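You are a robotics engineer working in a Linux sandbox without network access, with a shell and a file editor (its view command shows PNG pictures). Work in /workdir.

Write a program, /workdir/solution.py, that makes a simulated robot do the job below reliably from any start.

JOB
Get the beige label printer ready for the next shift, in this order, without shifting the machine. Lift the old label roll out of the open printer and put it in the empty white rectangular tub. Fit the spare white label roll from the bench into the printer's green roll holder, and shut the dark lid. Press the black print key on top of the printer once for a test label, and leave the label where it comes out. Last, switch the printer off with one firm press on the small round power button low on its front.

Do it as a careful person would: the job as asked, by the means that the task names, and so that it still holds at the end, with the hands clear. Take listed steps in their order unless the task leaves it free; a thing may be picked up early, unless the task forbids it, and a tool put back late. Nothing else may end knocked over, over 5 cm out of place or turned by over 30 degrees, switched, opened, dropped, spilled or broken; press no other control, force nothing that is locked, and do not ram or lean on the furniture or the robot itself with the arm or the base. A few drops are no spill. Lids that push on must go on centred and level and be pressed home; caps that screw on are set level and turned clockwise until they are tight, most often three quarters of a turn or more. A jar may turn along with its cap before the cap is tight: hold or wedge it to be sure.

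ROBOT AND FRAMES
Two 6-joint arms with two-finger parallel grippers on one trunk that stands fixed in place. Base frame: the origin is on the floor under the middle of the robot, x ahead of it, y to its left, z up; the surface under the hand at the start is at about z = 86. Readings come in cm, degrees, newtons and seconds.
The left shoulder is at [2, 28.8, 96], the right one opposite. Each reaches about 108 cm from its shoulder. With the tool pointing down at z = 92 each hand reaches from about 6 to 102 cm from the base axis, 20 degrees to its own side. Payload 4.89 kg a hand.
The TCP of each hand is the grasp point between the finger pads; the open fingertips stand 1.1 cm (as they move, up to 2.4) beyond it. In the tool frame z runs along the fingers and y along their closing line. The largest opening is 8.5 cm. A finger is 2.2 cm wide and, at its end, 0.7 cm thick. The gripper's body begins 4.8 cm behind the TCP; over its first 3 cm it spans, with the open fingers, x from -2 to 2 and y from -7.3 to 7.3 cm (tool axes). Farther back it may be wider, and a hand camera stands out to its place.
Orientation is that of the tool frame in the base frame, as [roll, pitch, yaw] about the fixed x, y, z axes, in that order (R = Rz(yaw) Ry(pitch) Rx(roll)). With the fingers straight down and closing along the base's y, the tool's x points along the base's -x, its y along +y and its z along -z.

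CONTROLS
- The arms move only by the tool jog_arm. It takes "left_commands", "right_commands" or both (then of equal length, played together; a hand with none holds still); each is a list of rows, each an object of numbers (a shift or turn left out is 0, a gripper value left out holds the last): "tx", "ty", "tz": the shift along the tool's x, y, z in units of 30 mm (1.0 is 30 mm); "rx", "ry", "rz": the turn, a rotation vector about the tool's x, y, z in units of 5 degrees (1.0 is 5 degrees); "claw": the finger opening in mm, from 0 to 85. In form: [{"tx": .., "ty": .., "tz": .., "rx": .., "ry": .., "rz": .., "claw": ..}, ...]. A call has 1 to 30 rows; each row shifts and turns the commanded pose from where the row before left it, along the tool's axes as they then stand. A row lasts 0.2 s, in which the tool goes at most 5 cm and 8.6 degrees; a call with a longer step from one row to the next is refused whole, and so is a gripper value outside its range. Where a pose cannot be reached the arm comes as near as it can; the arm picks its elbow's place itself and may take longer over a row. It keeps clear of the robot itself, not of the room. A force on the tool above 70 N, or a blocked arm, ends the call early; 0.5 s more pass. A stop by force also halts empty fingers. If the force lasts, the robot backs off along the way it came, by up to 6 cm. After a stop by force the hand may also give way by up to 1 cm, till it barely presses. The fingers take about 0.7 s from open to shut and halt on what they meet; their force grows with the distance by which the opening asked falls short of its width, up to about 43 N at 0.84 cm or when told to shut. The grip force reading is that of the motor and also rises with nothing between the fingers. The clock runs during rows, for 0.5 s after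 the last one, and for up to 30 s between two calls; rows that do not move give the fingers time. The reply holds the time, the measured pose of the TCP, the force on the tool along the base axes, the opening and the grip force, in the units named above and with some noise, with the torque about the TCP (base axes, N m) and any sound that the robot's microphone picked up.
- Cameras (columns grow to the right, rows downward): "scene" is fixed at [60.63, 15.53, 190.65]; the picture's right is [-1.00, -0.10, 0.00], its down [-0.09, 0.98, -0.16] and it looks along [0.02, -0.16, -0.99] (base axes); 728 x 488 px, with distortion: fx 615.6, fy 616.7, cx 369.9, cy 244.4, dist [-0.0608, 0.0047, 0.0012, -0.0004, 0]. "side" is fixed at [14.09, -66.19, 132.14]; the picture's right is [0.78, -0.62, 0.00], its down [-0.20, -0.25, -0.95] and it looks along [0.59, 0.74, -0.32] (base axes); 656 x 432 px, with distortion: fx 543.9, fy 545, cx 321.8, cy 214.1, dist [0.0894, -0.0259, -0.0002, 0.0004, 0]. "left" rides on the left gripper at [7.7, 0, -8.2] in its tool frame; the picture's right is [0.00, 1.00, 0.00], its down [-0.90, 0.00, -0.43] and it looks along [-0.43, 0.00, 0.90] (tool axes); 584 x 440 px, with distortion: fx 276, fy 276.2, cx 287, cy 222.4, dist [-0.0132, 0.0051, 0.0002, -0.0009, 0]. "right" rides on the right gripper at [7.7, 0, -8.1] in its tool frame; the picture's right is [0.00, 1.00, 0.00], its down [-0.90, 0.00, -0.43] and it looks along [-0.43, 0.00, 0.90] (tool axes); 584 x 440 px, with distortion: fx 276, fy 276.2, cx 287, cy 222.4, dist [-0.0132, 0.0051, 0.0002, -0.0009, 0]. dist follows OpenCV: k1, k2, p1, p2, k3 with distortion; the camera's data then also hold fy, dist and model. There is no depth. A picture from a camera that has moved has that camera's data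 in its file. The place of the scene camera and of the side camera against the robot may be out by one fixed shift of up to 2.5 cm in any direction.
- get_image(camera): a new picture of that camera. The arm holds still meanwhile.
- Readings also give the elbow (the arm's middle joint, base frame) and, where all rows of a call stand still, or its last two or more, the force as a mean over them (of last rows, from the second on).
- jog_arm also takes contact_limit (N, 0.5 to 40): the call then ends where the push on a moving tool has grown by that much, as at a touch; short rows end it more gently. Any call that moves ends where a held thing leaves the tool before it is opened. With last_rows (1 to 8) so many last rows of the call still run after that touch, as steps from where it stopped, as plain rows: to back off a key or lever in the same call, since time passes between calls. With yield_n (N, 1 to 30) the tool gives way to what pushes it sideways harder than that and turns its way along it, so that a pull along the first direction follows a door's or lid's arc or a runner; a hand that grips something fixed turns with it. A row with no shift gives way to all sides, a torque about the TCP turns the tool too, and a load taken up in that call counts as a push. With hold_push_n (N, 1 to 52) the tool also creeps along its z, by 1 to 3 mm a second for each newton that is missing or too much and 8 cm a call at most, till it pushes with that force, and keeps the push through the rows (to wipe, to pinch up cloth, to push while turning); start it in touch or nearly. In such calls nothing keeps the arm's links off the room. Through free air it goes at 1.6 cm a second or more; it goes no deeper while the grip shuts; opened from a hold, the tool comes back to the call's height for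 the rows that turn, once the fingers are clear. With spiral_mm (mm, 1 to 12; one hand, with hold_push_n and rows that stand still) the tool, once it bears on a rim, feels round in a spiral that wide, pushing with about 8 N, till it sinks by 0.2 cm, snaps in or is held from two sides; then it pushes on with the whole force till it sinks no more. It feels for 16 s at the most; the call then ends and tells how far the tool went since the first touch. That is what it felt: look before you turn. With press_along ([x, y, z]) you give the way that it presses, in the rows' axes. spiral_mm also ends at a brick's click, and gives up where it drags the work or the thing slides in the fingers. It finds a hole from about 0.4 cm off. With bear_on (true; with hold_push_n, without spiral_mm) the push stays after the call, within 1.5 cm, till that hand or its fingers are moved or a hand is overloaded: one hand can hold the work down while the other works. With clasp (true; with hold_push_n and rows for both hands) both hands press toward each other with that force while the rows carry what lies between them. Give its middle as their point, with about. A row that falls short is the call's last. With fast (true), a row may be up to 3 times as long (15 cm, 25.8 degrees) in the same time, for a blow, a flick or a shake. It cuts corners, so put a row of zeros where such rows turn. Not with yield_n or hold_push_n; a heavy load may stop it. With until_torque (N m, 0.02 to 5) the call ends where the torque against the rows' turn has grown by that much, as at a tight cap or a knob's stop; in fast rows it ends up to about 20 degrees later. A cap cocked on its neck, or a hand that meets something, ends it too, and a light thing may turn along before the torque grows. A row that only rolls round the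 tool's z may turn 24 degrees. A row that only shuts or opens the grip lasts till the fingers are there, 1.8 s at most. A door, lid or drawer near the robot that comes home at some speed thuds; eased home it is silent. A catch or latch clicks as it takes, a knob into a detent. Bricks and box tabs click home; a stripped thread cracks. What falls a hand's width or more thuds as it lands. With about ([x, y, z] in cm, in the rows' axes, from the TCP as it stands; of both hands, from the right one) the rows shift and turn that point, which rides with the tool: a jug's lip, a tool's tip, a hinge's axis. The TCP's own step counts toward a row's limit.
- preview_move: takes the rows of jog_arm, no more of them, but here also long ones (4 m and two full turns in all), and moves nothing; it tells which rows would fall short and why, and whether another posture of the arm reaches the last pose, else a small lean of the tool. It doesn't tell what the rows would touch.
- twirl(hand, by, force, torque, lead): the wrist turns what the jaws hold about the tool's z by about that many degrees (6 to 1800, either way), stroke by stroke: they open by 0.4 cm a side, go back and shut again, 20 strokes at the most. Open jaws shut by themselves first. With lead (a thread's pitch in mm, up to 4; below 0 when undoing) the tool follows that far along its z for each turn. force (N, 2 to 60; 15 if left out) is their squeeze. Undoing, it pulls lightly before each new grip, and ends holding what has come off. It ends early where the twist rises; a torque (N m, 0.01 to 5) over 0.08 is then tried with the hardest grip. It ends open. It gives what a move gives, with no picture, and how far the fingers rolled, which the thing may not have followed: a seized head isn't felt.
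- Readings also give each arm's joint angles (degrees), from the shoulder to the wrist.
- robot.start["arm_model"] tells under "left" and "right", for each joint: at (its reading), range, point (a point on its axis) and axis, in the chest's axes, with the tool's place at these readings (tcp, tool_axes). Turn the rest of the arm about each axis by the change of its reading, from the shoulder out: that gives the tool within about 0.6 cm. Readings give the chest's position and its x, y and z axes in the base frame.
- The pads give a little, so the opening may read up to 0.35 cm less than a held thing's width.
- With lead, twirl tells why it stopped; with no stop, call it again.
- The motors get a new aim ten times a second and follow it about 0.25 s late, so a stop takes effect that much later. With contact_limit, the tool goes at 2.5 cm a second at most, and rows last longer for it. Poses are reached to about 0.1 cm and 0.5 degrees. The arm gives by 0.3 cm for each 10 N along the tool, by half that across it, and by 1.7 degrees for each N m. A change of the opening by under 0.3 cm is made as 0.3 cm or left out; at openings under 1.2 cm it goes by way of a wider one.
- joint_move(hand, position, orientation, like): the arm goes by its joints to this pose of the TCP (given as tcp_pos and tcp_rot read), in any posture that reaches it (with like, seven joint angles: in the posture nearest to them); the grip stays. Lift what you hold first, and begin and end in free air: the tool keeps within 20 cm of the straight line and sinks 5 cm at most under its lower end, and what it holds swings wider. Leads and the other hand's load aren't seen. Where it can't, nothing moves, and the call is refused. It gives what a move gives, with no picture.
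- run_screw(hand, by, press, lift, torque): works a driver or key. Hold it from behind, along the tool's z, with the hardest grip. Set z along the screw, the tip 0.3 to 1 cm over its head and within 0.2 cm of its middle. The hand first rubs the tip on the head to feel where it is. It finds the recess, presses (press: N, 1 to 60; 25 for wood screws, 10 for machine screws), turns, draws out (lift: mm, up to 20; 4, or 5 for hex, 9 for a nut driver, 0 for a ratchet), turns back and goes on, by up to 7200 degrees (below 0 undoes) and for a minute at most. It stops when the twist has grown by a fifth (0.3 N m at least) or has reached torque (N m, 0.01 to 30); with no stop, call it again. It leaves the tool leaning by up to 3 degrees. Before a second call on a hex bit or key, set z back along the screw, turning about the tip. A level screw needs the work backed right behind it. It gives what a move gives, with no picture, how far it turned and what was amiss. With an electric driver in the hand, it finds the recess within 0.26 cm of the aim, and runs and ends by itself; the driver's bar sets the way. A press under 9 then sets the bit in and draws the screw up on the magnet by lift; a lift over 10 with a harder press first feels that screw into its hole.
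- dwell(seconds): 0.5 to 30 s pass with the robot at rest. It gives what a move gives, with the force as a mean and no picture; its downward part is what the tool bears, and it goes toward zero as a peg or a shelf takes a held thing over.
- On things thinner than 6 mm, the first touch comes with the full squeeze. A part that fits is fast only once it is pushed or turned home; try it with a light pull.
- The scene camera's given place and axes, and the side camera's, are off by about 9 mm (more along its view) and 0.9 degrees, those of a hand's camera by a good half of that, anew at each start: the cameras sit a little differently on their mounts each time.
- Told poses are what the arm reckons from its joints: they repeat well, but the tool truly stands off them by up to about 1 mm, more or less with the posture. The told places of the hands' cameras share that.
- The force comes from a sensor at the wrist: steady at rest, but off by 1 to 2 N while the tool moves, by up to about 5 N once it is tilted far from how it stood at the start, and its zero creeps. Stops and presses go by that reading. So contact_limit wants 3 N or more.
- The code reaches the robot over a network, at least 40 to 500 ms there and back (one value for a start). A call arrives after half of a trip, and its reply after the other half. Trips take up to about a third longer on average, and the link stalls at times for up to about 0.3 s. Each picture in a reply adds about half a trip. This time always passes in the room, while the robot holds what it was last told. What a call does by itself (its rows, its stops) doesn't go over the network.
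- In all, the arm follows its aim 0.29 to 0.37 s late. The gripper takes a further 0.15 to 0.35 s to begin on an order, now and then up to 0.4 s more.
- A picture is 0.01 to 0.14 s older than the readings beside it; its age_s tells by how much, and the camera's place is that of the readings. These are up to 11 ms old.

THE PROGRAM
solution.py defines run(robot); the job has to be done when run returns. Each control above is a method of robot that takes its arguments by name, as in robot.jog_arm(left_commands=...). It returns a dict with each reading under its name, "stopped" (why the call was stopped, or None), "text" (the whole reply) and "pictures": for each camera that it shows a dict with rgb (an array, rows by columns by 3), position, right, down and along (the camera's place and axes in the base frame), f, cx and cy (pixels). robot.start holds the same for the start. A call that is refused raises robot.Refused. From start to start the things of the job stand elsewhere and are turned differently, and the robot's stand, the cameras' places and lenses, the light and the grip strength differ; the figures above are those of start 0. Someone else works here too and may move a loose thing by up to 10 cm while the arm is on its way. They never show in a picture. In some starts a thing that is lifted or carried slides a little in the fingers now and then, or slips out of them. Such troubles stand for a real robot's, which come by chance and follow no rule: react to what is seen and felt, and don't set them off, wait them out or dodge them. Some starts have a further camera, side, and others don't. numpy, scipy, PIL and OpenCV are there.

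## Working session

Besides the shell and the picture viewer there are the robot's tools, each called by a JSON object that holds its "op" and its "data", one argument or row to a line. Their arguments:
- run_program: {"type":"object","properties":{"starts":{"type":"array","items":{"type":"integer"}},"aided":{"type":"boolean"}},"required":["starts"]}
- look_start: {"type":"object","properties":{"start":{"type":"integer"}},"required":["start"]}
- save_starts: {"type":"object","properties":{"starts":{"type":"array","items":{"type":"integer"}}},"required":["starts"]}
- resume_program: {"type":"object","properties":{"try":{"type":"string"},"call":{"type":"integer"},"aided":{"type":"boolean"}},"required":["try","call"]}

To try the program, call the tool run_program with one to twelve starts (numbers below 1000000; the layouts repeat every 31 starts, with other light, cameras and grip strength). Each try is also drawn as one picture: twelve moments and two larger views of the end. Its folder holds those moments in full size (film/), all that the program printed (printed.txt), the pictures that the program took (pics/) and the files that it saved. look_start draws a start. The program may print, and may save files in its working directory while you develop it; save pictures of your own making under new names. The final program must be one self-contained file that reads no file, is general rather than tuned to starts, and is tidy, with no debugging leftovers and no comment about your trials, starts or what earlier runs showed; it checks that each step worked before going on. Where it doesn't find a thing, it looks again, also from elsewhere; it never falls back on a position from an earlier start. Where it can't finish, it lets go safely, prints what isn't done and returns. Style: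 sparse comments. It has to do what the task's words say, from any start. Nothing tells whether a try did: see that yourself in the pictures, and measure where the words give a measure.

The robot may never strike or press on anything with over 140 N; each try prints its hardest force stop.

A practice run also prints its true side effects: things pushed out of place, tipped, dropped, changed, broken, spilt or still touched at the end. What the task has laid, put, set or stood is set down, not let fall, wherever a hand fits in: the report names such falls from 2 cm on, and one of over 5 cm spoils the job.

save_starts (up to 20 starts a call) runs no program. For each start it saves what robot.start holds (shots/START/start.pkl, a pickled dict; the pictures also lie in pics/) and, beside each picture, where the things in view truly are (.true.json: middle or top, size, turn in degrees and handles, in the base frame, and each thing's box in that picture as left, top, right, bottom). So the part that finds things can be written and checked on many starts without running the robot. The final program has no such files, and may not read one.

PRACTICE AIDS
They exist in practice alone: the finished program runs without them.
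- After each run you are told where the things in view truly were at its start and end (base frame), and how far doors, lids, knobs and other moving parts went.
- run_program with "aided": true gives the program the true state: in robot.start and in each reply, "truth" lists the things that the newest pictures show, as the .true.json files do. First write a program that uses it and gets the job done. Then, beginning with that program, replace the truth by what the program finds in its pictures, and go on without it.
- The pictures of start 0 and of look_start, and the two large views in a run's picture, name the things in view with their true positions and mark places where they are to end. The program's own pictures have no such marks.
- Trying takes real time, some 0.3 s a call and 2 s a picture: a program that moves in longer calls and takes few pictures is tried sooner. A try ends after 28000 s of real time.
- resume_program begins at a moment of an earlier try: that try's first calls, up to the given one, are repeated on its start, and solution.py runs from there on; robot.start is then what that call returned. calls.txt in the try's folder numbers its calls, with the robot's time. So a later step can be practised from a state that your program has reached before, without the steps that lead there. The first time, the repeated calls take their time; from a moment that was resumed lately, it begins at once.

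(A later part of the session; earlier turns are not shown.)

```bash
cd /workdir; mkdir -p dev view; cat > dev/common.py <<'E'
import pickle, json, numpy as np, cv2, glob, os
def load(n):
    s=pickle.load(open(f'/workdir/shots/{n}/start.pkl','rb'))
    T={}
    for f in sorted(glob.glob(f'/workdir/shots/{n}/pics/*.true.json')):
        for t in json.load(open(f))['things']:
            k=t['name']
            if k=='label roll':
                k='old' if t['centre'][2]-t.get('foot_top_z',[0])[0]>0 and False else k
                k=k+str(t['centre'])
            T.setdefault(k,t)
    return s,T
E
python3 - <<'E'
import sys; sys.path.insert(0,'dev')
from common import *
for n in range(40):
    s,T=load(n)
    print('==',n,list(s['pictures']), 'sc',s['pictures']['scene']['position'],s['pictures']['scene']['rgb'].shape, round(s['pictures']['scene']['f']),'L',s['left_tcp_pos'],'R',s['right_tcp_pos'],s['chest position'])
    for k,t in T.items():
        if 'key' in k: print('  ',t['name'],t['centre'])
        else: print('  ',t['name'],t.get('centre',t.get('top')),t.get('size'),t.get('yaw'),t.get('tilt'),t.get('foot_top_z'),t.get('now'),t.get('pivot'),t.get('handles'))
E
```

```text
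== 0 ['scene', 'right', 'left', 'side'] sc [ 60.63  15.53 190.65] (488, 728, 3) 616 L [33.51, 19.58, 130.37] R [37.35, -10.33, 123.67] [-0.0, 0.01, 96.03]
   label roll [84.7, 10.0, 90.4] [6.2, 7.2, 7.2] -90.0 4 [86.5, 94.2] None None None
   sorting tub [71.6, -26.7, 86.2] [8.8, 11.8] -12.0 None None None None None
   label roll [67.3, 26.0, 89.5] [6.2, 7.2, 7.2] -90.0 11 [85.3, 93.8] None None None
   printer lid [91.7, 10.0, 102.6] None None None None 78.0 [92.7, 10.0, 95.0] [[90.5, 10.0, 110.3]]
   print key [75.5, 6.0, 94.7]
   printer power key [73.5, 6.0, 88.5]
   label printer [82.2, 10.0, 90.7] [13.0, 22.0, 9.4] -90.0 0 [86.0, 95.4] None None None
== 1 ['scene', 'right', 'left', 'side'] sc [ 59.46  14.88 183.59] (488, 728, 3) 477 L [46.1, 31.78, 123.95] R [38.6, -3.84, 128.82] [0.0, -0.01, 95.99]
   label roll [79.7, 15.0, 90.4] [6.2, 7.2, 7.2] -90.0 4 [86.5, 94.2] None None None
   sorting tub [57.6, -10.1, 86.2] [8.8, 11.8] 176.0 None None None None None
   label roll [62.3, 31.0, 89.5] [6.2, 7.2, 7.2] -90.0 11 [85.3, 93.8] None None None
   printer lid [86.7, 15.0, 102.6] None None None None 78.0 [87.7, 15.0, 95.0] [[85.5, 15.0, 110.3]]
   print key [70.5, 11.0, 94.7]
   printer power key [68.5, 11.0, 88.5]
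   label printer [77.2, 15.0, 90.7] [13.0, 22.0, 9.4] -90.0 0 [86.0, 95.4] None None None
   jar lid [77.0, 32.0, 93.1] [7.6, 7.6, 1.7] -90.0 0 [92.2, 93.9] None None None
== 2 ['scene', 'right', 'left', 'side'] sc [ 56.35   7.64 189.44] (488, 728, 3) 557 L [46.42, 31.45, 126.92] R [45.19, -14.46, 123.36] [0.01, 0.01, 96.01]
   label roll [84.7, 10.0, 90.4] [6.2, 7.2, 7.2] -90.0 4 [86.5, 94.2] None None None
   sorting tub [63.9, -21.3, 86.2] [8.8, 11.8] -177.0 None None None None None
   label roll [67.3, 26.0, 89.5] [6.2, 7.2, 7.2] -90.0 11 [85.3, 93.8] None None None
   printer lid [91.7, 10.0, 102.6] None None None None 78.0 [92.7, 10.0, 95.0] [[90.5, 10.0, 110.3]]
   print key [75.5, 6.0, 94.7]
   printer power key [73.5, 6.0, 88.5]
   label printer [82.2, 10.0, 90.7] [13.0, 22.0, 9.4] -90.0 0 [86.0, 95.4] None None None
== 3 ['scene', 'right', 'left', 'side'] sc [ 49.3   23.79 186.51] (488, 728, 3) 616 L [40.5, 24.53, 128.18] R [45.7, -12.6, 121.25] [-0.02, -0.01, 96.0]
   label roll [79.7, 5.0, 90.4] [6.2, 7.2, 7.2] -90.0 4 [86.5, 94.2] None None None
   sorting tub [75.4, -34.8, 86.2] [8.8, 11.8] 3.0 None None None None None
   label roll [62.3, 21.0, 89.5] [6.2, 7.2, 7.2] -90.0 11 [85.3, 93.8] None None None
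   printer lid [86.7, 5.0, 102.6] None None None None 78.0 [87.7, 5.0, 95.0] [[85.5, 5.0, 110.3]]
   print key [70.5, 1.0, 94.7]
   printer power key [68.5, 1.0, 88.5]
   label printer [77.2, 5.0, 90.7] [13.0, 22.0, 9.4] -90.0 0 [86.0, 95.4] None None None
== 4 ['scene', 'right', 'left', 'side'] sc [ 44.79 -11.44 182.65] (488, 728, 3) 616 L [39.55, 26.3, 128.56] R [37.25, -10.89, 125.76] [0.01, -0.01, 96.0]
   label roll [84.7, 15.0, 90.4] [6.2, 7.2, 7.2] -90.0 4 [86.5, 94.2] None None None
   sorting tub [74.4, -11.4, 86.2] [8.8, 11.8] 85.0 None None None None None
   label roll [67.3, 31.0, 89.5] [6.2, 7.2, 7.2] -90.0 11 [85.3, 93.8] None None None
   printer lid [91.7, 15.0, 102.6] None None None None 78.0 [92.7, 15.0, 95.0] [[90.5, 15.0, 110.3]]
   print key [75.5, 11.0, 94.7]
   printer power key [73.5, 11.0, 88.5]
   label printer [82.2, 15.0, 90.7] [13.0, 22.0, 9.4] -90.0 0 [86.0, 95.4] None None None
== 5 ['scene', 'right', 'left', 'side'] sc [ 60.19  17.08 187.8 ] (488, 728, 3) 616 L [34.18, 18.34, 133.07] R [37.49, -10.2, 124.47] [0.0, 0.0, 95.99]
   label roll [79.7, 10.0, 90.4] [6.2, 7.2, 7.2] -90.0 4 [86.5, 94.2] None None None
   sorting tub [64.5, -10.4, 86.2] [8.8, 11.8] 102.0 None None None None None
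   label roll [62.3, 26.0, 89.5] [6.2, 7.2, 7.2] -90.0 11 [85.3, 93.8] None None None
   printer lid [86.7, 10.0, 102.6] None None None None 78.0 [87.7, 10.0, 95.0] [[85.5, 10.0, 110.3]]
   print key [70.5, 6.0, 94.7]
   printer power key [68.5, 6.0, 88.5]
   label printer [77.2, 10.0, 90.7] [13.0, 22.0, 9.4] -90.0 0 [86.0, 95.4] None None None
== 6 ['scene', 'right', 'left', 'side'] sc [ 45.1   12.01 185.46] (488, 728, 3) 567 L [36.24, 13.9, 131.32] R [37.45, -10.07, 123.37] [0.01, 0.01, 95.99]
   label roll [79.7, 5.0, 90.4] [6.2, 7.2, 7.2] -90.0 4 [86.5, 94.2] None None None
   sorting tub [62.2, -26.5, 86.2] [8.8, 11.8] 10.0 None None None None None
   label roll [62.3, 21.0, 89.5] [6.2, 7.2, 7.2] -90.0 11 [85.3, 93.8] None None None
   printer lid [86.7, 5.0, 102.6] None None None None 78.0 [87.7, 5.0, 95.0] [[85.5, 5.0, 110.3]]
   print key [70.5, 1.0, 94.7]
   printer power key [68.5, 1.0, 88.5]
   label printer [77.2, 5.0, 90.7] [13.0, 22.0, 9.4] -90.0 0 [86.0, 95.4] None None None
== 7 ['scene', 'right', 'left', 'side'] sc [ 62.61  31.57 182.99] (488, 728, 3) 587 L [40.24, 25.01, 127.36] R [37.37, -10.25, 126.49] [0.0, 0.0, 96.0]
   label roll [84.7, 10.0, 90.4] [6.2, 7.2, 7.2] -90.0 4 [86.5, 94.2] None None None
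   sorting tub [71.5, -18.5, 86.2] [8.8, 11.8] -146.0 None None None None None
   label roll [67.3, 26.0, 89.5] [6.2, 7.2, 7.2] -90.0 11 [85.3, 93.8] None None None
   printer lid [91.7, 10.0, 102.6] None None None None 78.0 [92.7, 10.0, 95.0] [[90.5, 10.0, 110.3]]
   print key [75.5, 6.0, 94.7]
   printer power key [73.5, 6.0, 88.5]
   label printer [82.2, 10.0, 90.7] [13.0, 22.0, 9.4] -90.0 0 [86.0, 95.4] None None None
== 8 ['scene', 'right', 'left', 'side'] sc [ 41.9  -13.22 186.36] (488, 728, 3) 511 L [48.3, 28.61, 125.35] R [44.52, -16.31, 121.24] [-0.02, -0.0, 96.0]
   label roll [79.7, 10.0, 90.4] [6.2, 7.2, 7.2] -90.0 4 [86.5, 94.2] None None None
   sorting tub [57.6, -30.3, 86.2] [8.8, 11.8] -48.0 None None None None None
   label roll [62.3, 26.0, 89.5] [6.2, 7.2, 7.2] -90.0 11 [85.3, 93.8] None None None
   printer lid [86.7, 10.0, 102.6] None None None None 78.0 [87.7, 10.0, 95.0] [[85.5, 10.0, 110.3]]
   print key [70.5, 6.0, 94.7]
   printer power key [68.5, 6.0, 88.5]
   label printer [77.2, 10.0, 90.7] [13.0, 22.0, 9.4] -90.0 0 [86.0, 95.4] None None None
   jar lid [77.0, 27.0, 93.1] [7.6, 7.6, 1.7] -90.0 0 [92.2, 93.9] None None None
== 9 ['scene', 'right', 'left', 'side'] sc [ 60.9   33.97 180.68] (488, 728, 3) 538 L [45.24, 33.15, 125.37] R [37.75, -8.93, 126.22] [0.01, -0.01, 95.99]
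   label roll [79.7, 15.0, 90.4] [6.2, 7.2, 7.2] -90.0 4 [86.5, 94.2] None None None
   sorting tub [64.3, -12.9, 86.2] [8.8, 11.8] 54.0 None None None None None
   label roll [62.3, 31.0, 89.5] [6.2, 7.2, 7.2] -90.0 11 [85.3, 93.8] None None None
   printer lid [86.7, 15.0, 102.6] None None None None 78.0 [87.7, 15.0, 95.0] [[85.5, 15.0, 110.3]]
   print key [70.5, 11.0, 94.7]
   printer power key [68.5, 11.0, 88.5]
   label printer [77.2, 15.0, 90.7] [13.0, 22.0, 9.4] -90.0 0 [86.0, 95.4] None None None
== 10 ['scene', 'right', 'left', 'side'] sc [ 39.15  -4.07 180.16] (488, 728, 3) 591 L [43.03, 19.88, 126.6] R [38.02, -7.9, 124.87] [0.01, -0.0, 96.01]
   label roll [84.7, 10.0, 90.4] [6.2, 7.2, 7.2] -90.0 4 [86.5, 94.2] None None None
   sorting tub [69.4, -15.0, 86.2] [8.8, 11.8] -42.0 None None None None None
   label roll [67.3, 26.0, 89.5] [6.2, 7.2, 7.2] -90.0 11 [85.3, 93.8] None None None
   printer lid [91.7, 10.0, 102.6] None None None None 78.0 [92.7, 10.0, 95.0] [[90.5, 10.0, 110.3]]
   print key [75.5, 6.0, 94.7]
   printer power key [73.5, 6.0, 88.5]
   label printer [82.2, 10.0, 90.7] [13.0, 22.0, 9.4] -90.0 0 [86.0, 95.4] None None None
== 11 ['scene', 'right', 'left', 'side'] sc [ 40.88  -7.52 185.42] (488, 728, 3) 616 L [37.83, 28.61, 133.79] R [38.61, -3.81, 127.13] [0.01, -0.0, 96.01]
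   label roll [79.7, 15.0, 90.4] [6.2, 7.2, 7.2] -90.0 4 [86.5, 94.2] None None None
   sorting tub [66.5, -8.9, 86.2] [8.8, 11.8] 100.0 None None None None None
   label roll [62.3, 31.0, 89.5] [6.2, 7.2, 7.2] -90.0 11 [85.3, 93.8] None None None
   printer lid [86.7, 15.0, 102.6] None None None None 78.0 [87.7, 15.0, 95.0] [[85.5, 15.0, 110.3]]
   print key [70.5, 11.0, 94.7]
   printer power key [68.5, 11.0, 88.5]
   label printer [77.2, 15.0, 90.7] [13.0, 22.0, 9.4] -90.0 0 [86.0, 95.4] None None None
== 12 ['scene', 'right', 'left', 'side'] sc [ 63.71 -27.63 185.8 ] (488, 728, 3) 525 L [44.67, 33.72, 127.38] R [45.06, -14.68, 123.29] [-0.01, 0.02, 96.0]
   label roll [84.7, 15.0, 90.4] [6.2, 7.2, 7.2] -90.0 4 [86.5, 94.2] None None None
   sorting tub [60.8, -20.0, 86.2] [8.8, 11.8] -116.0 None None None None None
   label roll [67.3, 31.0, 89.5] [6.2, 7.2, 7.2] -90.0 11 [85.3, 93.8] None None None
   printer lid [91.7, 15.0, 102.6] None None None None 78.0 [92.7, 15.0, 95.0] [[90.5, 15.0, 110.3]]
   print key [75.5, 11.0, 94.7]
   label printer [82.2, 15.0, 90.7] [13.0, 22.0, 9.4] -90.0 0 [86.0, 95.4] None None None
== 13 ['scene', 'right', 'left', 'side'] sc [ 31.1   11.59 189.9 ] (488, 728, 3) 616 L [31.55, 22.6, 134.15] R [38.38, -5.81, 127.16] [-0.02, 0.01, 95.99]
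   label roll [84.7, 15.0, 90.4] [6.2, 7.2, 7.2] -90.0 4 [86.5, 94.2] None None None
   sorting tub [77.8, -19.1, 86.2] [8.8, 11.8] -53.0 None None None None None
   label roll [67.3, 31.0, 89.5] [6.2, 7.2, 7.2] -90.0 11 [85.3, 93.8] None None None
   printer lid [91.7, 15.0, 102.6] None None None None 78.0 [92.7, 15.0, 95.0] [[90.5, 15.0, 110.3]]
   print key [75.5, 11.0, 94.7]
   printer power key [73.5, 11.0, 88.5]
   label printer [82.2, 15.0, 90.7] [13.0, 22.0, 9.4] -90.0 0 [86.0, 95.4] None None None
== 14 ['scene', 'right', 'left', 'side'] sc [ 59.39  -7.6  190.58] (488, 728, 3) 459 L [46.2, 31.69, 127.09] R [37.28, -10.85, 131.38] [0.01, 0.0, 96.01]
   label roll [84.7, 15.0, 90.4] [6.2, 7.2, 7.2] -90.0 4 [86.5, 94.2] None None None
   sorting tub [66.6, -27.5, 86.2] [8.8, 11.8] -79.0 None None None None None
   label roll [67.3, 31.0, 89.5] [6.2, 7.2, 7.2] -90.0 11 [85.3, 93.8] None None None
   printer lid [91.7, 15.0, 102.6] None None None None 78.0 [92.7, 15.0, 95.0] [[90.5, 15.0, 110.3]]
   print key [75.5, 11.0, 94.7]
   printer power key [73.5, 11.0, 88.5]
   label printer [82.2, 15.0, 90.7] [13.0, 22.0, 9.4] -90.0 0 [86.0, 95.4] None None None
== 15 ['scene', 'right', 'left', 'side'] sc [ 43.51  -3.02 190.85] (488, 728, 3) 616 L [36.71, 30.1, 132.79] R [37.77, -8.85, 123.68] [-0.01, 0.0, 96.01]
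   label roll [84.7, 15.0, 90.4] [6.2, 7.2, 7.2] -90.0 4 [86.5, 94.2] None None None
   sorting tub [70.5, -13.2, 86.2] [8.8, 11.8] 142.0 None None None None None
   label roll [67.3, 31.0, 89.5] [6.2, 7.2, 7.2] -90.0 11 [85.3, 93.8] None None None
   printer lid [91.7, 15.0, 102.6] None None None None 78.0 [92.7, 15.0, 95.0] [[90.5, 15.0, 110.3]]
   print key [75.5, 11.0, 94.7]
   printer power key [73.5, 11.0, 88.5]
   label printer [82.2, 15.0, 90.7] [13.0, 22.0, 9.4] -90.0 0 [86.0, 95.4] None None None
== 16 ['scene', 'right', 'left', 'side'] sc [ 65.77 -24.51 187.56] (488, 728, 3) 472 L [39.3, 26.55, 130.46] R [36.11, -14.18, 127.9] [0.01, 0.01, 96.0]
   label roll [84.7, 10.0, 90.4] [6.2, 7.2, 7.2] -90.0 4 [86.5, 94.2] None None None
   sorting tub [74.0, -19.6, 86.2] [8.8, 11.8] -162.0 None None None None None
   label roll [67.3, 26.0, 89.5] [6.2, 7.2, 7.2] -90.0 11 [85.3, 93.8] None None None
   printer lid [91.7, 10.0, 102.6] None None None None 78.0 [92.7, 10.0, 95.0] [[90.5, 10.0, 110.3]]
   print key [75.5, 6.0, 94.7]
   printer power key [73.5, 6.0, 88.5]
   label printer [82.2, 10.0, 90.7] [13.0, 22.0, 9.4] -90.0 0 [86.0, 95.4] None None None
== 17 ['scene', 'right', 'left', 'side'] sc [ 50.8   27.11 183.63] (488, 728, 3) 616 L [40.86, 24.11, 127.95] R [38.07, -7.32, 121.26] [-0.0, 0.02, 95.99]
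   label roll [84.7, 10.0, 90.4] [6.2, 7.2, 7.2] -90.0 4 [86.5, 94.2] None None None
   sorting tub [62.5, -25.2, 86.2] [8.8, 11.8] -11.0 None None None None None
   label roll [67.3, 26.0, 89.5] [6.2, 7.2, 7.2] -90.0 11 [85.3, 93.8] None None None
   printer lid [91.7, 10.0, 102.6] None None None None 78.0 [92.7, 10.0, 95.0] [[90.5, 10.0, 110.3]]
   print key [75.5, 6.0, 94.7]
   printer power key [73.5, 6.0, 88.5]
   label printer [82.2, 10.0, 90.7] [13.0, 22.0, 9.4] -90.0 0 [86.0, 95.4] None None None
== 18 ['scene', 'right', 'left', 'side'] sc [ 59.31  10.91 186.51] (488, 728, 3) 526 L [41.44, 23.13, 128.08] R [37.74, -9.03, 128.73] [-0.0, -0.01, 95.98]
   label roll [84.7, 10.0, 90.4] [6.2, 7.2, 7.2] -90.0 4 [86.5, 94.2] None None None
   sorting tub [66.4, -12.1, 86.2] [8.8, 11.8] -2.0 None None None None None
   label roll [67.3, 26.0, 89.5] [6.2, 7.2, 7.2] -90.0 11 [85.3, 93.8] None None None
   printer lid [91.7, 10.0, 102.6] None None None None 78.0 [92.7, 10.0, 95.0] [[90.5, 10.0, 110.3]]
   print key [75.5, 6.0, 94.7]
   printer power key [73.5, 6.0, 88.5]
   label printer [82.2, 10.0, 90.7] [13.0, 22.0, 9.4] -90.0 0 [86.0, 95.4] None None None
== 19 ['scene', 'right', 'left', 'side'] sc [ 57.37  -4.79 195.  ] (488, 728, 3) 456 L [33.24, 20.01, 132.26] R [45.4, -13.69, 121.3] [-0.01, -0.0, 96.01]
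   label roll [84.7, 10.0, 90.4] [6.2, 7.2, 7.2] -90.0 4 [86.5, 94.2] None None None
   sorting tub [59.8, -30.6, 86.2] [8.8, 11.8] -110.0 None None None None None
   label roll [67.3, 26.0, 89.5] [6.2, 7.2, 7.2] -90.0 11 [85.3, 93.8] None None None
   printer lid [91.7, 10.0, 102.6] None None None None 78.0 [92.7, 10.0, 95.0] [[90.5, 10.0, 110.3]]
   print key [75.5, 6.0, 94.7]
   label printer [82.2, 10.0, 90.7] [13.0, 22.0, 9.4] -90.0 0 [86.0, 95.4] None None None
== 20 ['scene', 'right', 'left', 'side'] sc [5.6360e+01 9.0000e-02 1.9092e+02] (488, 728, 3) 588 L [44.04, 17.52, 125.33] R [36.69, -12.59, 131.33] [0.01, 0.01, 95.99]
   label roll [79.7, 5.0, 90.4] [6.2, 7.2, 7.2] -90.0 4 [86.5, 94.2] None None None
   sorting tub [73.5, -27.2, 86.2] [8.8, 11.8] -53.0 None None None None None
   label roll [62.3, 21.0, 89.5] [6.2, 7.2, 7.2] -90.0 11 [85.3, 93.8] None None None
   printer lid [86.7, 5.0, 102.6] None None None None 78.0 [87.7, 5.0, 95.0] [[85.5, 5.0, 110.3]]
   print key [70.5, 1.0, 94.7]
   printer power key [68.5, 1.0, 88.5]
   label printer [77.2, 5.0, 90.7] [13.0, 22.0, 9.4] -90.0 0 [86.0, 95.4] None None None
== 21 ['scene', 'right', 'left', 'side'] sc [ 54.43  -5.91 180.83] (488, 728, 3) 616 L [48.01, 28.87, 123.34] R [45.53, -13.4, 121.26] [0.01, -0.02, 96.0]
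   label roll [79.7, 15.0, 90.4] [6.2, 7.2, 7.2] -90.0 4 [86.5, 94.2] None None None
   sorting tub [63.9, -7.2, 86.2] [8.8, 11.8] 66.0 None None None None None
   label roll [62.3, 31.0, 89.5] [6.2, 7.2, 7.2] -90.0 11 [85.3, 93.8] None None None
   printer lid [86.7, 15.0, 102.6] None None None None 78.0 [87.7, 15.0, 95.0] [[85.5, 15.0, 110.3]]
   print key [70.5, 11.0, 94.7]
   printer power key [68.5, 11.0, 88.5]
   label printer [77.2, 15.0, 90.7] [13.0, 22.0, 9.4] -90.0 0 [86.0, 95.4] None None None
   jar lid [77.0, 32.0, 93.1] [7.6, 7.6, 1.7] -90.0 0 [92.2, 93.9] None None None
   small parts jar [77.0, 32.0, 89.7] [6.6, 6.6, 7.5] -90.0 0 [86.0, 93.5] None None None
== 22 ['scene', 'right', 'left', 'side'] sc [ 58.17  -9.36 190.48] (488, 728, 3) 437 L [41.0, 23.85, 126.98] R [36.58, -13.02, 130.93] [0.01, -0.01, 95.99]
   label roll [79.7, 10.0, 90.4] [6.2, 7.2, 7.2] -90.0 4 [86.5, 94.2] None None None
   sorting tub [67.9, -30.1, 86.2] [8.8, 11.8] -176.0 None None None None None
   label roll [62.3, 26.0, 89.5] [6.2, 7.2, 7.2] -90.0 11 [85.3, 93.8] None None None
   printer lid [86.7, 10.0, 102.6] None None None None 78.0 [87.7, 10.0, 95.0] [[85.5, 10.0, 110.3]]
   print key [70.5, 6.0, 94.7]
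   printer power key [68.5, 6.0, 88.5]
   label printer [77.2, 10.0, 90.7] [13.0, 22.0, 9.4] -90.0 0 [86.0, 95.4] None None None
== 23 ['scene', 'right', 'left', 'side'] sc [ 61.08  16.78 188.3 ] (488, 728, 3) 616 L [38.92, 27.0, 128.98] R [37.84, -8.52, 124.81] [-0.0, 0.01, 96.0]
   label roll [84.7, 10.0, 90.4] [6.2, 7.2, 7.2] -90.0 4 [86.5, 94.2] None None None
   sorting tub [61.3, -10.3, 86.2] [8.8, 11.8] -5.0 None None None None None
   label roll [67.3, 26.0, 89.5] [6.2, 7.2, 7.2] -90.0 11 [85.3, 93.8] None None None
   printer lid [91.7, 10.0, 102.6] None None None None 78.0 [92.7, 10.0, 95.0] [[90.5, 10.0, 110.3]]
   print key [75.5, 6.0, 94.7]
   printer power key [73.5, 6.0, 88.5]
   label printer [82.2, 10.0, 90.7] [13.0, 22.0, 9.4] -90.0 0 [86.0, 95.4] None None None
== 24 ['scene', 'right', 'left', 'side'] sc [ 44.68  -2.37 187.94] (488, 728, 3) 616 L [45.75, 32.32, 126.01] R [38.14, -7.19, 129.55] [-0.01, -0.0, 96.01]
   label roll [84.7, 15.0, 90.4] [6.2, 7.2, 7.2] -90.0 4 [86.5, 94.2] None None None
   sorting tub [67.8, -25.1, 86.2] [8.8, 11.8] 153.0 None None None None None
   label roll [67.3, 31.0, 89.5] [6.2, 7.2, 7.2] -90.0 11 [85.3, 93.8] None None None
   printer lid [91.7, 15.0, 102.6] None None None None 78.0 [92.7, 15.0, 95.0] [[90.5, 15.0, 110.3]]
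   print key [75.5, 11.0, 94.7]
   printer power key [73.5, 11.0, 88.5]
   label printer [82.2, 15.0, 90.7] [13.0, 22.0, 9.4] -90.0 0 [86.0, 95.4] None None None
== 25 ['scene', 'right', 'left', 'side'] sc [ 62.41 -29.11 189.53] (488, 728, 3) 466 L [41.64, 22.65, 125.87] R [37.58, -9.43, 126.91] [0.01, -0.02, 96.01]
   label roll [84.7, 10.0, 90.4] [6.2, 7.2, 7.2] -90.0 4 [86.5, 94.2] None None None
   sorting tub [71.5, -33.2, 86.2] [8.8, 11.8] 132.0 None None None None None
   label roll [67.3, 26.0, 89.5] [6.2, 7.2, 7.2] -90.0 11 [85.3, 93.8] None None None
   printer lid [91.7, 10.0, 102.6] None None None None 78.0 [92.7, 10.0, 95.0] [[90.5, 10.0, 110.3]]
   print key [75.5, 6.0, 94.7]
   printer power key [73.5, 6.0, 88.5]
   label printer [82.2, 10.0, 90.7] [13.0, 22.0, 9.4] -90.0 0 [86.0, 95.4] None None None
== 26 ['scene', 'right', 'left', 'side'] sc [ 60.6  -14.83 190.35] (488, 728, 3) 429 L [45.93, 32.0, 124.67] R [38.34, -5.87, 124.73] [-0.01, 0.02, 95.99]
   label roll [84.7, 15.0, 90.4] [6.2, 7.2, 7.2] -90.0 4 [86.5, 94.2] None None None
   sorting tub [64.8, -30.7, 86.2] [8.8, 11.8] -1.0 None None None None None
   label roll [67.3, 31.0, 89.5] [6.2, 7.2, 7.2] -90.0 11 [85.3, 93.8] None None None
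   printer lid [91.7, 15.0, 102.6] None None None None 78.0 [92.7, 15.0, 95.0] [[90.5, 15.0, 110.3]]
   print key [75.5, 11.0, 94.7]
   printer power key [73.5, 11.0, 88.5]
   label printer [82.2, 15.0, 90.7] [13.0, 22.0, 9.4] -90.0 0 [86.0, 95.4] None None None
== 27 ['scene', 'right', 'left', 'side'] sc [ 42.53  -7.37 184.99] (488, 728, 3) 616 L [34.91, 16.94, 130.12] R [37.37, -10.51, 123.91] [-0.01, -0.02, 95.98]
   label roll [84.7, 10.0, 90.4] [6.2, 7.2, 7.2] -90.0 4 [86.5, 94.2] None None None
   sorting tub [68.2, -16.0, 86.2] [8.8, 11.8] -148.0 None None None None None
   label roll [67.3, 26.0, 89.5] [6.2, 7.2, 7.2] -90.0 11 [85.3, 93.8] None None None
   printer lid [91.7, 10.0, 102.6] None None None None 78.0 [92.7, 10.0, 95.0] [[90.5, 10.0, 110.3]]
   print key [75.5, 6.0, 94.7]
   printer power key [73.5, 6.0, 88.5]
   label printer [82.2, 10.0, 90.7] [13.0, 22.0, 9.4] -90.0 0 [86.0, 95.4] None None None
== 28 ['scene', 'right', 'left', 'side'] sc [ 62.93 -17.69 186.29] (488, 728, 3) 479 L [42.54, 20.86, 125.22] R [46.03, -11.5, 121.25] [0.01, -0.01, 96.01]
   label roll [84.7, 10.0, 90.4] [6.2, 7.2, 7.2] -90.0 4 [86.5, 94.2] None None None
   sorting tub [65.4, -25.9, 86.2] [8.8, 11.8] 152.0 None None None None None
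   label roll [67.3, 26.0, 89.5] [6.2, 7.2, 7.2] -90.0 11 [85.3, 93.8] None None None
   printer lid [91.7, 10.0, 102.6] None None None None 78.0 [92.7, 10.0, 95.0] [[90.5, 10.0, 110.3]]
   print key [75.5, 6.0, 94.7]
   printer power key [73.5, 6.0, 88.5]
   label printer [82.2, 10.0, 90.7] [13.0, 22.0, 9.4] -90.0 0 [86.0, 95.4] None None None
== 29 ['scene', 'right', 'left', 'side'] sc [ 51.42  -2.45 190.53] (488, 728, 3) 564 L [35.17, 16.38, 129.07] R [37.15, -11.15, 125.68] [0.01, -0.0, 96.0]
   label roll [79.7, 10.0, 90.4] [6.2, 7.2, 7.2] -90.0 4 [86.5, 94.2] None None None
   sorting tub [55.5, -34.2, 86.2] [8.8, 11.8] -44.0 None None None None None
   label roll [62.3, 26.0, 89.5] [6.2, 7.2, 7.2] -90.0 11 [85.3, 93.8] None None None
   printer lid [86.7, 10.0, 102.6] None None None None 78.0 [87.7, 10.0, 95.0] [[85.5, 10.0, 110.3]]
   print key [70.5, 6.0, 94.7]
   printer power key [68.5, 6.0, 88.5]
   label printer [77.2, 10.0, 90.7] [13.0, 22.0, 9.4] -90.0 0 [86.0, 95.4] None None None
== 30 ['scene', 'right', 'left', 'side'] sc [ 37.45   8.64 180.24] (488, 728, 3) 564 L [50.19, 24.94, 123.43] R [37.67, -9.35, 125.7] [-0.0, -0.0, 96.0]
   label roll [84.7, 10.0, 90.4] [6.2, 7.2, 7.2] -90.0 4 [86.5, 94.2] None None None
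   sorting tub [68.7, -10.6, 86.2] [8.8, 11.8] -27.0 None None None None None
   label roll [67.3, 26.0, 89.5] [6.2, 7.2, 7.2] -90.0 11 [85.3, 93.8] None None None
   printer lid [91.7, 10.0, 102.6] None None None None 78.0 [92.7, 10.0, 95.0] [[90.5, 10.0, 110.3]]
   print key [75.5, 6.0, 94.7]
   printer power key [73.5, 6.0, 88.5]
   label printer [82.2, 10.0, 90.7] [13.0, 22.0, 9.4] -90.0 0 [86.0, 95.4] None None None
   jar lid [82.0, 27.0, 93.1] [7.6, 7.6, 1.7] -90.0 0 [92.2, 93.9] None None None
== 31 ['scene', 'right', 'left', 'side'] sc [ 40.98   9.7  185.78] (488, 728, 3) 562 L [34.99, 16.8, 127.92] R [37.02, -11.63, 125.85] [-0.01, 0.01, 96.02]
   label roll [84.7, 10.0, 90.4] [6.2, 7.2, 7.2] -90.0 4 [86.5, 94.2] None None None
   sorting tub [71.6, -26.7, 86.2] [8.8, 11.8] -12.0 None None None None None
   label roll [67.3, 26.0, 89.5] [6.2, 7.2, 7.2] -90.0 11 [85.3, 93.8] None None None
   printer lid [91.7, 10.0, 102.6] None None None None 78.0 [92.7, 10.0, 95.0] [[90.5, 10.0, 110.3]]
   print key [75.5, 6.0, 94.7]
   printer power key [73.5, 6.0, 88.5]
   label printer [82.2, 10.0, 90.7] [13.0, 22.0, 9.4] -90.0 0 [86.0, 95.4] None None None
== 32 ['scene', 'right', 'left', 'side'] sc [ 35.18  13.88 179.3 ] (488, 728, 3) 546 L [45.27, 33.13, 126.65] R [45.65, -12.8, 121.24] [0.01, 0.0, 96.0]
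   label roll [79.7, 15.0, 90.4] [6.2, 7.2, 7.2] -90.0 4 [86.5, 94.2] None None None
   sorting tub [57.6, -10.1, 86.2] [8.8, 11.8] 176.0 None None None None None
   label roll [62.3, 31.0, 89.5] [6.2, 7.2, 7.2] -90.0 11 [85.3, 93.8] None None None
   printer lid [86.7, 15.0, 102.6] None None None None 78.0 [87.7, 15.0, 95.0] [[85.5, 15.0, 110.3]]
   print key [70.5, 11.0, 94.7]
   printer power key [68.5, 11.0, 88.5]
   label printer [77.2, 15.0, 90.7] [13.0, 22.0, 9.4] -90.0 0 [86.0, 95.4] None None None
== 33 ['scene', 'right', 'left', 'side'] sc [ 59.09 -23.74 186.06] (488, 728, 3) 589 L [35.27, 16.1, 131.7] R [37.43, -10.38, 128.91] [0.0, -0.0, 96.0]
   label roll [84.7, 10.0, 90.4] [6.2, 7.2, 7.2] -90.0 4 [86.5, 94.2] None None None
   sorting tub [63.9, -21.3, 86.2] [8.8, 11.8] -177.0 None None None None None
   label roll [67.3, 26.0, 89.5] [6.2, 7.2, 7.2] -90.0 11 [85.3, 93.8] None None None
   printer lid [91.7, 10.0, 102.6] None None None None 78.0 [92.7, 10.0, 95.0] [[90.5, 10.0, 110.3]]
   print key [75.5, 6.0, 94.7]
   printer power key [73.5, 6.0, 88.5]
   label printer [82.2, 10.0, 90.7] [13.0, 22.0, 9.4] -90.0 0 [86.0, 95.4] None None None
== 34 ['scene', 'right', 'left', 'side'] sc [ 33.75   4.74 190.01] (488, 728, 3) 616 L [34.1, 18.65, 132.88] R [36.42, -13.4, 126.87] [-0.01, 0.01, 96.01]
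   label roll [79.7, 5.0, 90.4] [6.2, 7.2, 7.2] -90.0 4 [86.5, 94.2] None None None
   sorting tub [75.4, -34.8, 86.2] [8.8, 11.8] 4.0 None None None None None
   label roll [62.3, 21.0, 89.5] [6.2, 7.2, 7.2] -90.0 11 [85.3, 93.8] None None None
   printer lid [86.7, 5.0, 102.6] None None None None 78.0 [87.7, 5.0, 95.0] [[85.5, 5.0, 110.3]]
   print key [70.5, 1.0, 94.7]
   printer power key [68.5, 1.0, 88.5]
   label printer [77.2, 5.0, 90.7] [13.0, 22.0, 9.4] -90.0 0 [86.0, 95.4] None None None
== 35 ['scene', 'right', 'left', 'side'] sc [ 27.91  15.22 214.52] (488, 728, 3) 616 L [48.31, 28.48, 125.48] R [38.4, -5.75, 125.99] [0.01, -0.0, 95.99]
   label roll [84.7, 15.0, 90.4] [6.2, 7.2, 7.2] -90.0 4 [86.5, 94.2] None None None
   sorting tub [74.4, -11.4, 86.2] [8.8, 11.8] 85.0 None None None None None
   label roll [67.3, 31.0, 89.5] [6.2, 7.2, 7.2] -90.0 11 [85.3, 93.8] None None None
   printer lid [91.7, 15.0, 102.6] None None None None 78.0 [92.7, 15.0, 95.0] [[90.5, 15.0, 110.3]]
   print key [75.5, 11.0, 94.7]
   printer power key [73.5, 11.0, 88.5]
   label printer [82.2, 15.0, 90.7] [13.0, 22.0, 9.4] -90.0 0 [86.0, 95.4] None None None
== 36 ['scene', 'right', 'left', 'side'] sc [ 54.41 -17.58 182.29] (488, 728, 3) 616 L [34.32, 18.14, 130.57] R [38.31, -6.09, 121.25] [-0.01, -0.03, 95.99]
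   label roll [79.7, 10.0, 90.4] [6.2, 7.2, 7.2] -90.0 4 [86.5, 94.2] None None None
   sorting tub [64.5, -10.4, 86.2] [8.8, 11.8] 102.0 None None None None None
   label roll [62.3, 26.0, 89.5] [6.2, 7.2, 7.2] -90.0 11 [85.3, 93.8] None None None
   printer lid [86.7, 10.0, 102.6] None None None None 78.0 [87.7, 10.0, 95.0] [[85.5, 10.0, 110.3]]
   print key [70.5, 6.0, 94.7]
   printer power key [68.5, 6.0, 88.5]
   label printer [77.2, 10.0, 90.7] [13.0, 22.0, 9.4] -90.0 0 [86.0, 95.4] None None None
== 37 ['scene', 'right', 'left', 'side'] sc [ 52.78 -23.67 187.06] (488, 728, 3) 554 L [35.1, 16.61, 130.09] R [35.75, -15.09, 128.73] [-0.0, -0.0, 96.01]
   label roll [79.7, 5.0, 90.4] [6.2, 7.2, 7.2] -90.0 4 [86.5, 94.2] None None None
   sorting tub [62.2, -26.5, 86.2] [8.8, 11.8] 10.0 None None None None None
   label roll [62.3, 21.0, 89.5] [6.2, 7.2, 7.2] -90.0 11 [85.3, 93.8] None None None
   printer lid [86.7, 5.0, 102.6] None None None None 78.0 [87.7, 5.0, 95.0] [[85.5, 5.0, 110.3]]
   print key [70.5, 1.0, 94.7]
   printer power key [68.5, 1.0, 88.5]
   label printer [77.2, 5.0, 90.7] [13.0, 22.0, 9.4] -90.0 0 [86.0, 95.4] None None None
== 38 ['scene', 'right', 'left', 'side'] sc [ 58.69  17.44 185.37] (488, 728, 3) 616 L [49.74, 25.91, 124.01] R [37.25, -10.89, 127.98] [0.01, -0.01, 95.99]
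   label roll [84.7, 10.0, 90.4] [6.2, 7.2, 7.2] -90.0 4 [86.5, 94.2] None None None
   sorting tub [71.5, -18.5, 86.2] [8.8, 11.8] -146.0 None None None None None
   label roll [67.3, 26.0, 89.5] [6.2, 7.2, 7.2] -90.0 11 [85.3, 93.8] None None None
   printer lid [91.7, 10.0, 102.6] None None None None 78.0 [92.7, 10.0, 95.0] [[90.5, 10.0, 110.3]]
   print key [75.5, 6.0, 94.7]
   printer power key [73.5, 6.0, 88.5]
   label printer [82.2, 10.0, 90.7] [13.0, 22.0, 9.4] -90.0 0 [86.0, 95.4] None None None
   jar lid [82.0, 27.0, 93.1] [7.6, 7.6, 1.7] -90.0 0 [92.2, 93.9] None None None
== 39 ['scene', 'right', 'left', 'side'] sc [ 53.02 -18.17 188.58] (488, 728, 3) 451 L [52.31, 28.12, 121.26] R [36.14, -14.15, 131.31] [0.0, 0.0, 96.01]
   label roll [79.7, 10.0, 90.4] [6.2, 7.2, 7.2] -90.0 4 [86.5, 94.2] None None None
   sorting tub [57.6, -30.3, 86.2] [8.8, 11.8] -48.0 None None None None None
   label roll [62.3, 26.0, 89.5] [6.2, 7.2, 7.2] -90.0 11 [85.3, 93.8] None None None
   printer lid [86.7, 10.0, 102.6] None None None None 78.0 [87.7, 10.0, 95.0] [[85.5, 10.0, 110.3]]
   print key [70.5, 6.0, 94.7]
   printer power key [68.5, 6.0, 88.5]
   label printer [77.2, 10.0, 90.7] [13.0, 22.0, 9.4] -90.0 0 [86.0, 95.4] None None None
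   jar lid [77.0, 27.0, 93.1] [7.6, 7.6, 1.7] -90.0 0 [92.2, 93.9] None None None
   small parts jar [77.0, 27.0, 89.7] [6.6, 6.6, 7.5] -90.0 0 [86.0, 93.5] None None None
```

```bash
cd /workdir; python3 - <<'E'
import sys; sys.path.insert(0,'dev')
from common import *
for name,ids in (('a',range(0,12)),('b',range(12,24))):
    ims=[]
    for n in ids:
        s,T=load(n)
        im=cv2.resize(s['pictures']['scene']['rgb'][...,::-1],(520,348),interpolation=cv2.INTER_AREA).copy()
        cv2.putText(im,str(n),(5,20),0,0.7,(0,0,255),2)
        ims.append(im)
    cv2.imwrite(f'view/scenes_{name}.jpg',np.vstack([np.hstack(ims[i:i+3]) for i in range(0,12,3)]))
s,T=load(0)
im=s['pictures']['scene']['rgb'][...,::-1]
cv2.imwrite('view/z0.png',cv2.resize(im[210:440,120:360],None,fx=4,fy=4,interpolation=cv2.INTER_CUBIC))
im=s['pictures']['side']['rgb'][...,::-1]
cv2.imwrite('view/z1.png',cv2.resize(im[120:300,210:450],None,fx=4,fy=4,interpolation=cv2.INTER_CUBIC))
E
```

```text
(no output)
```

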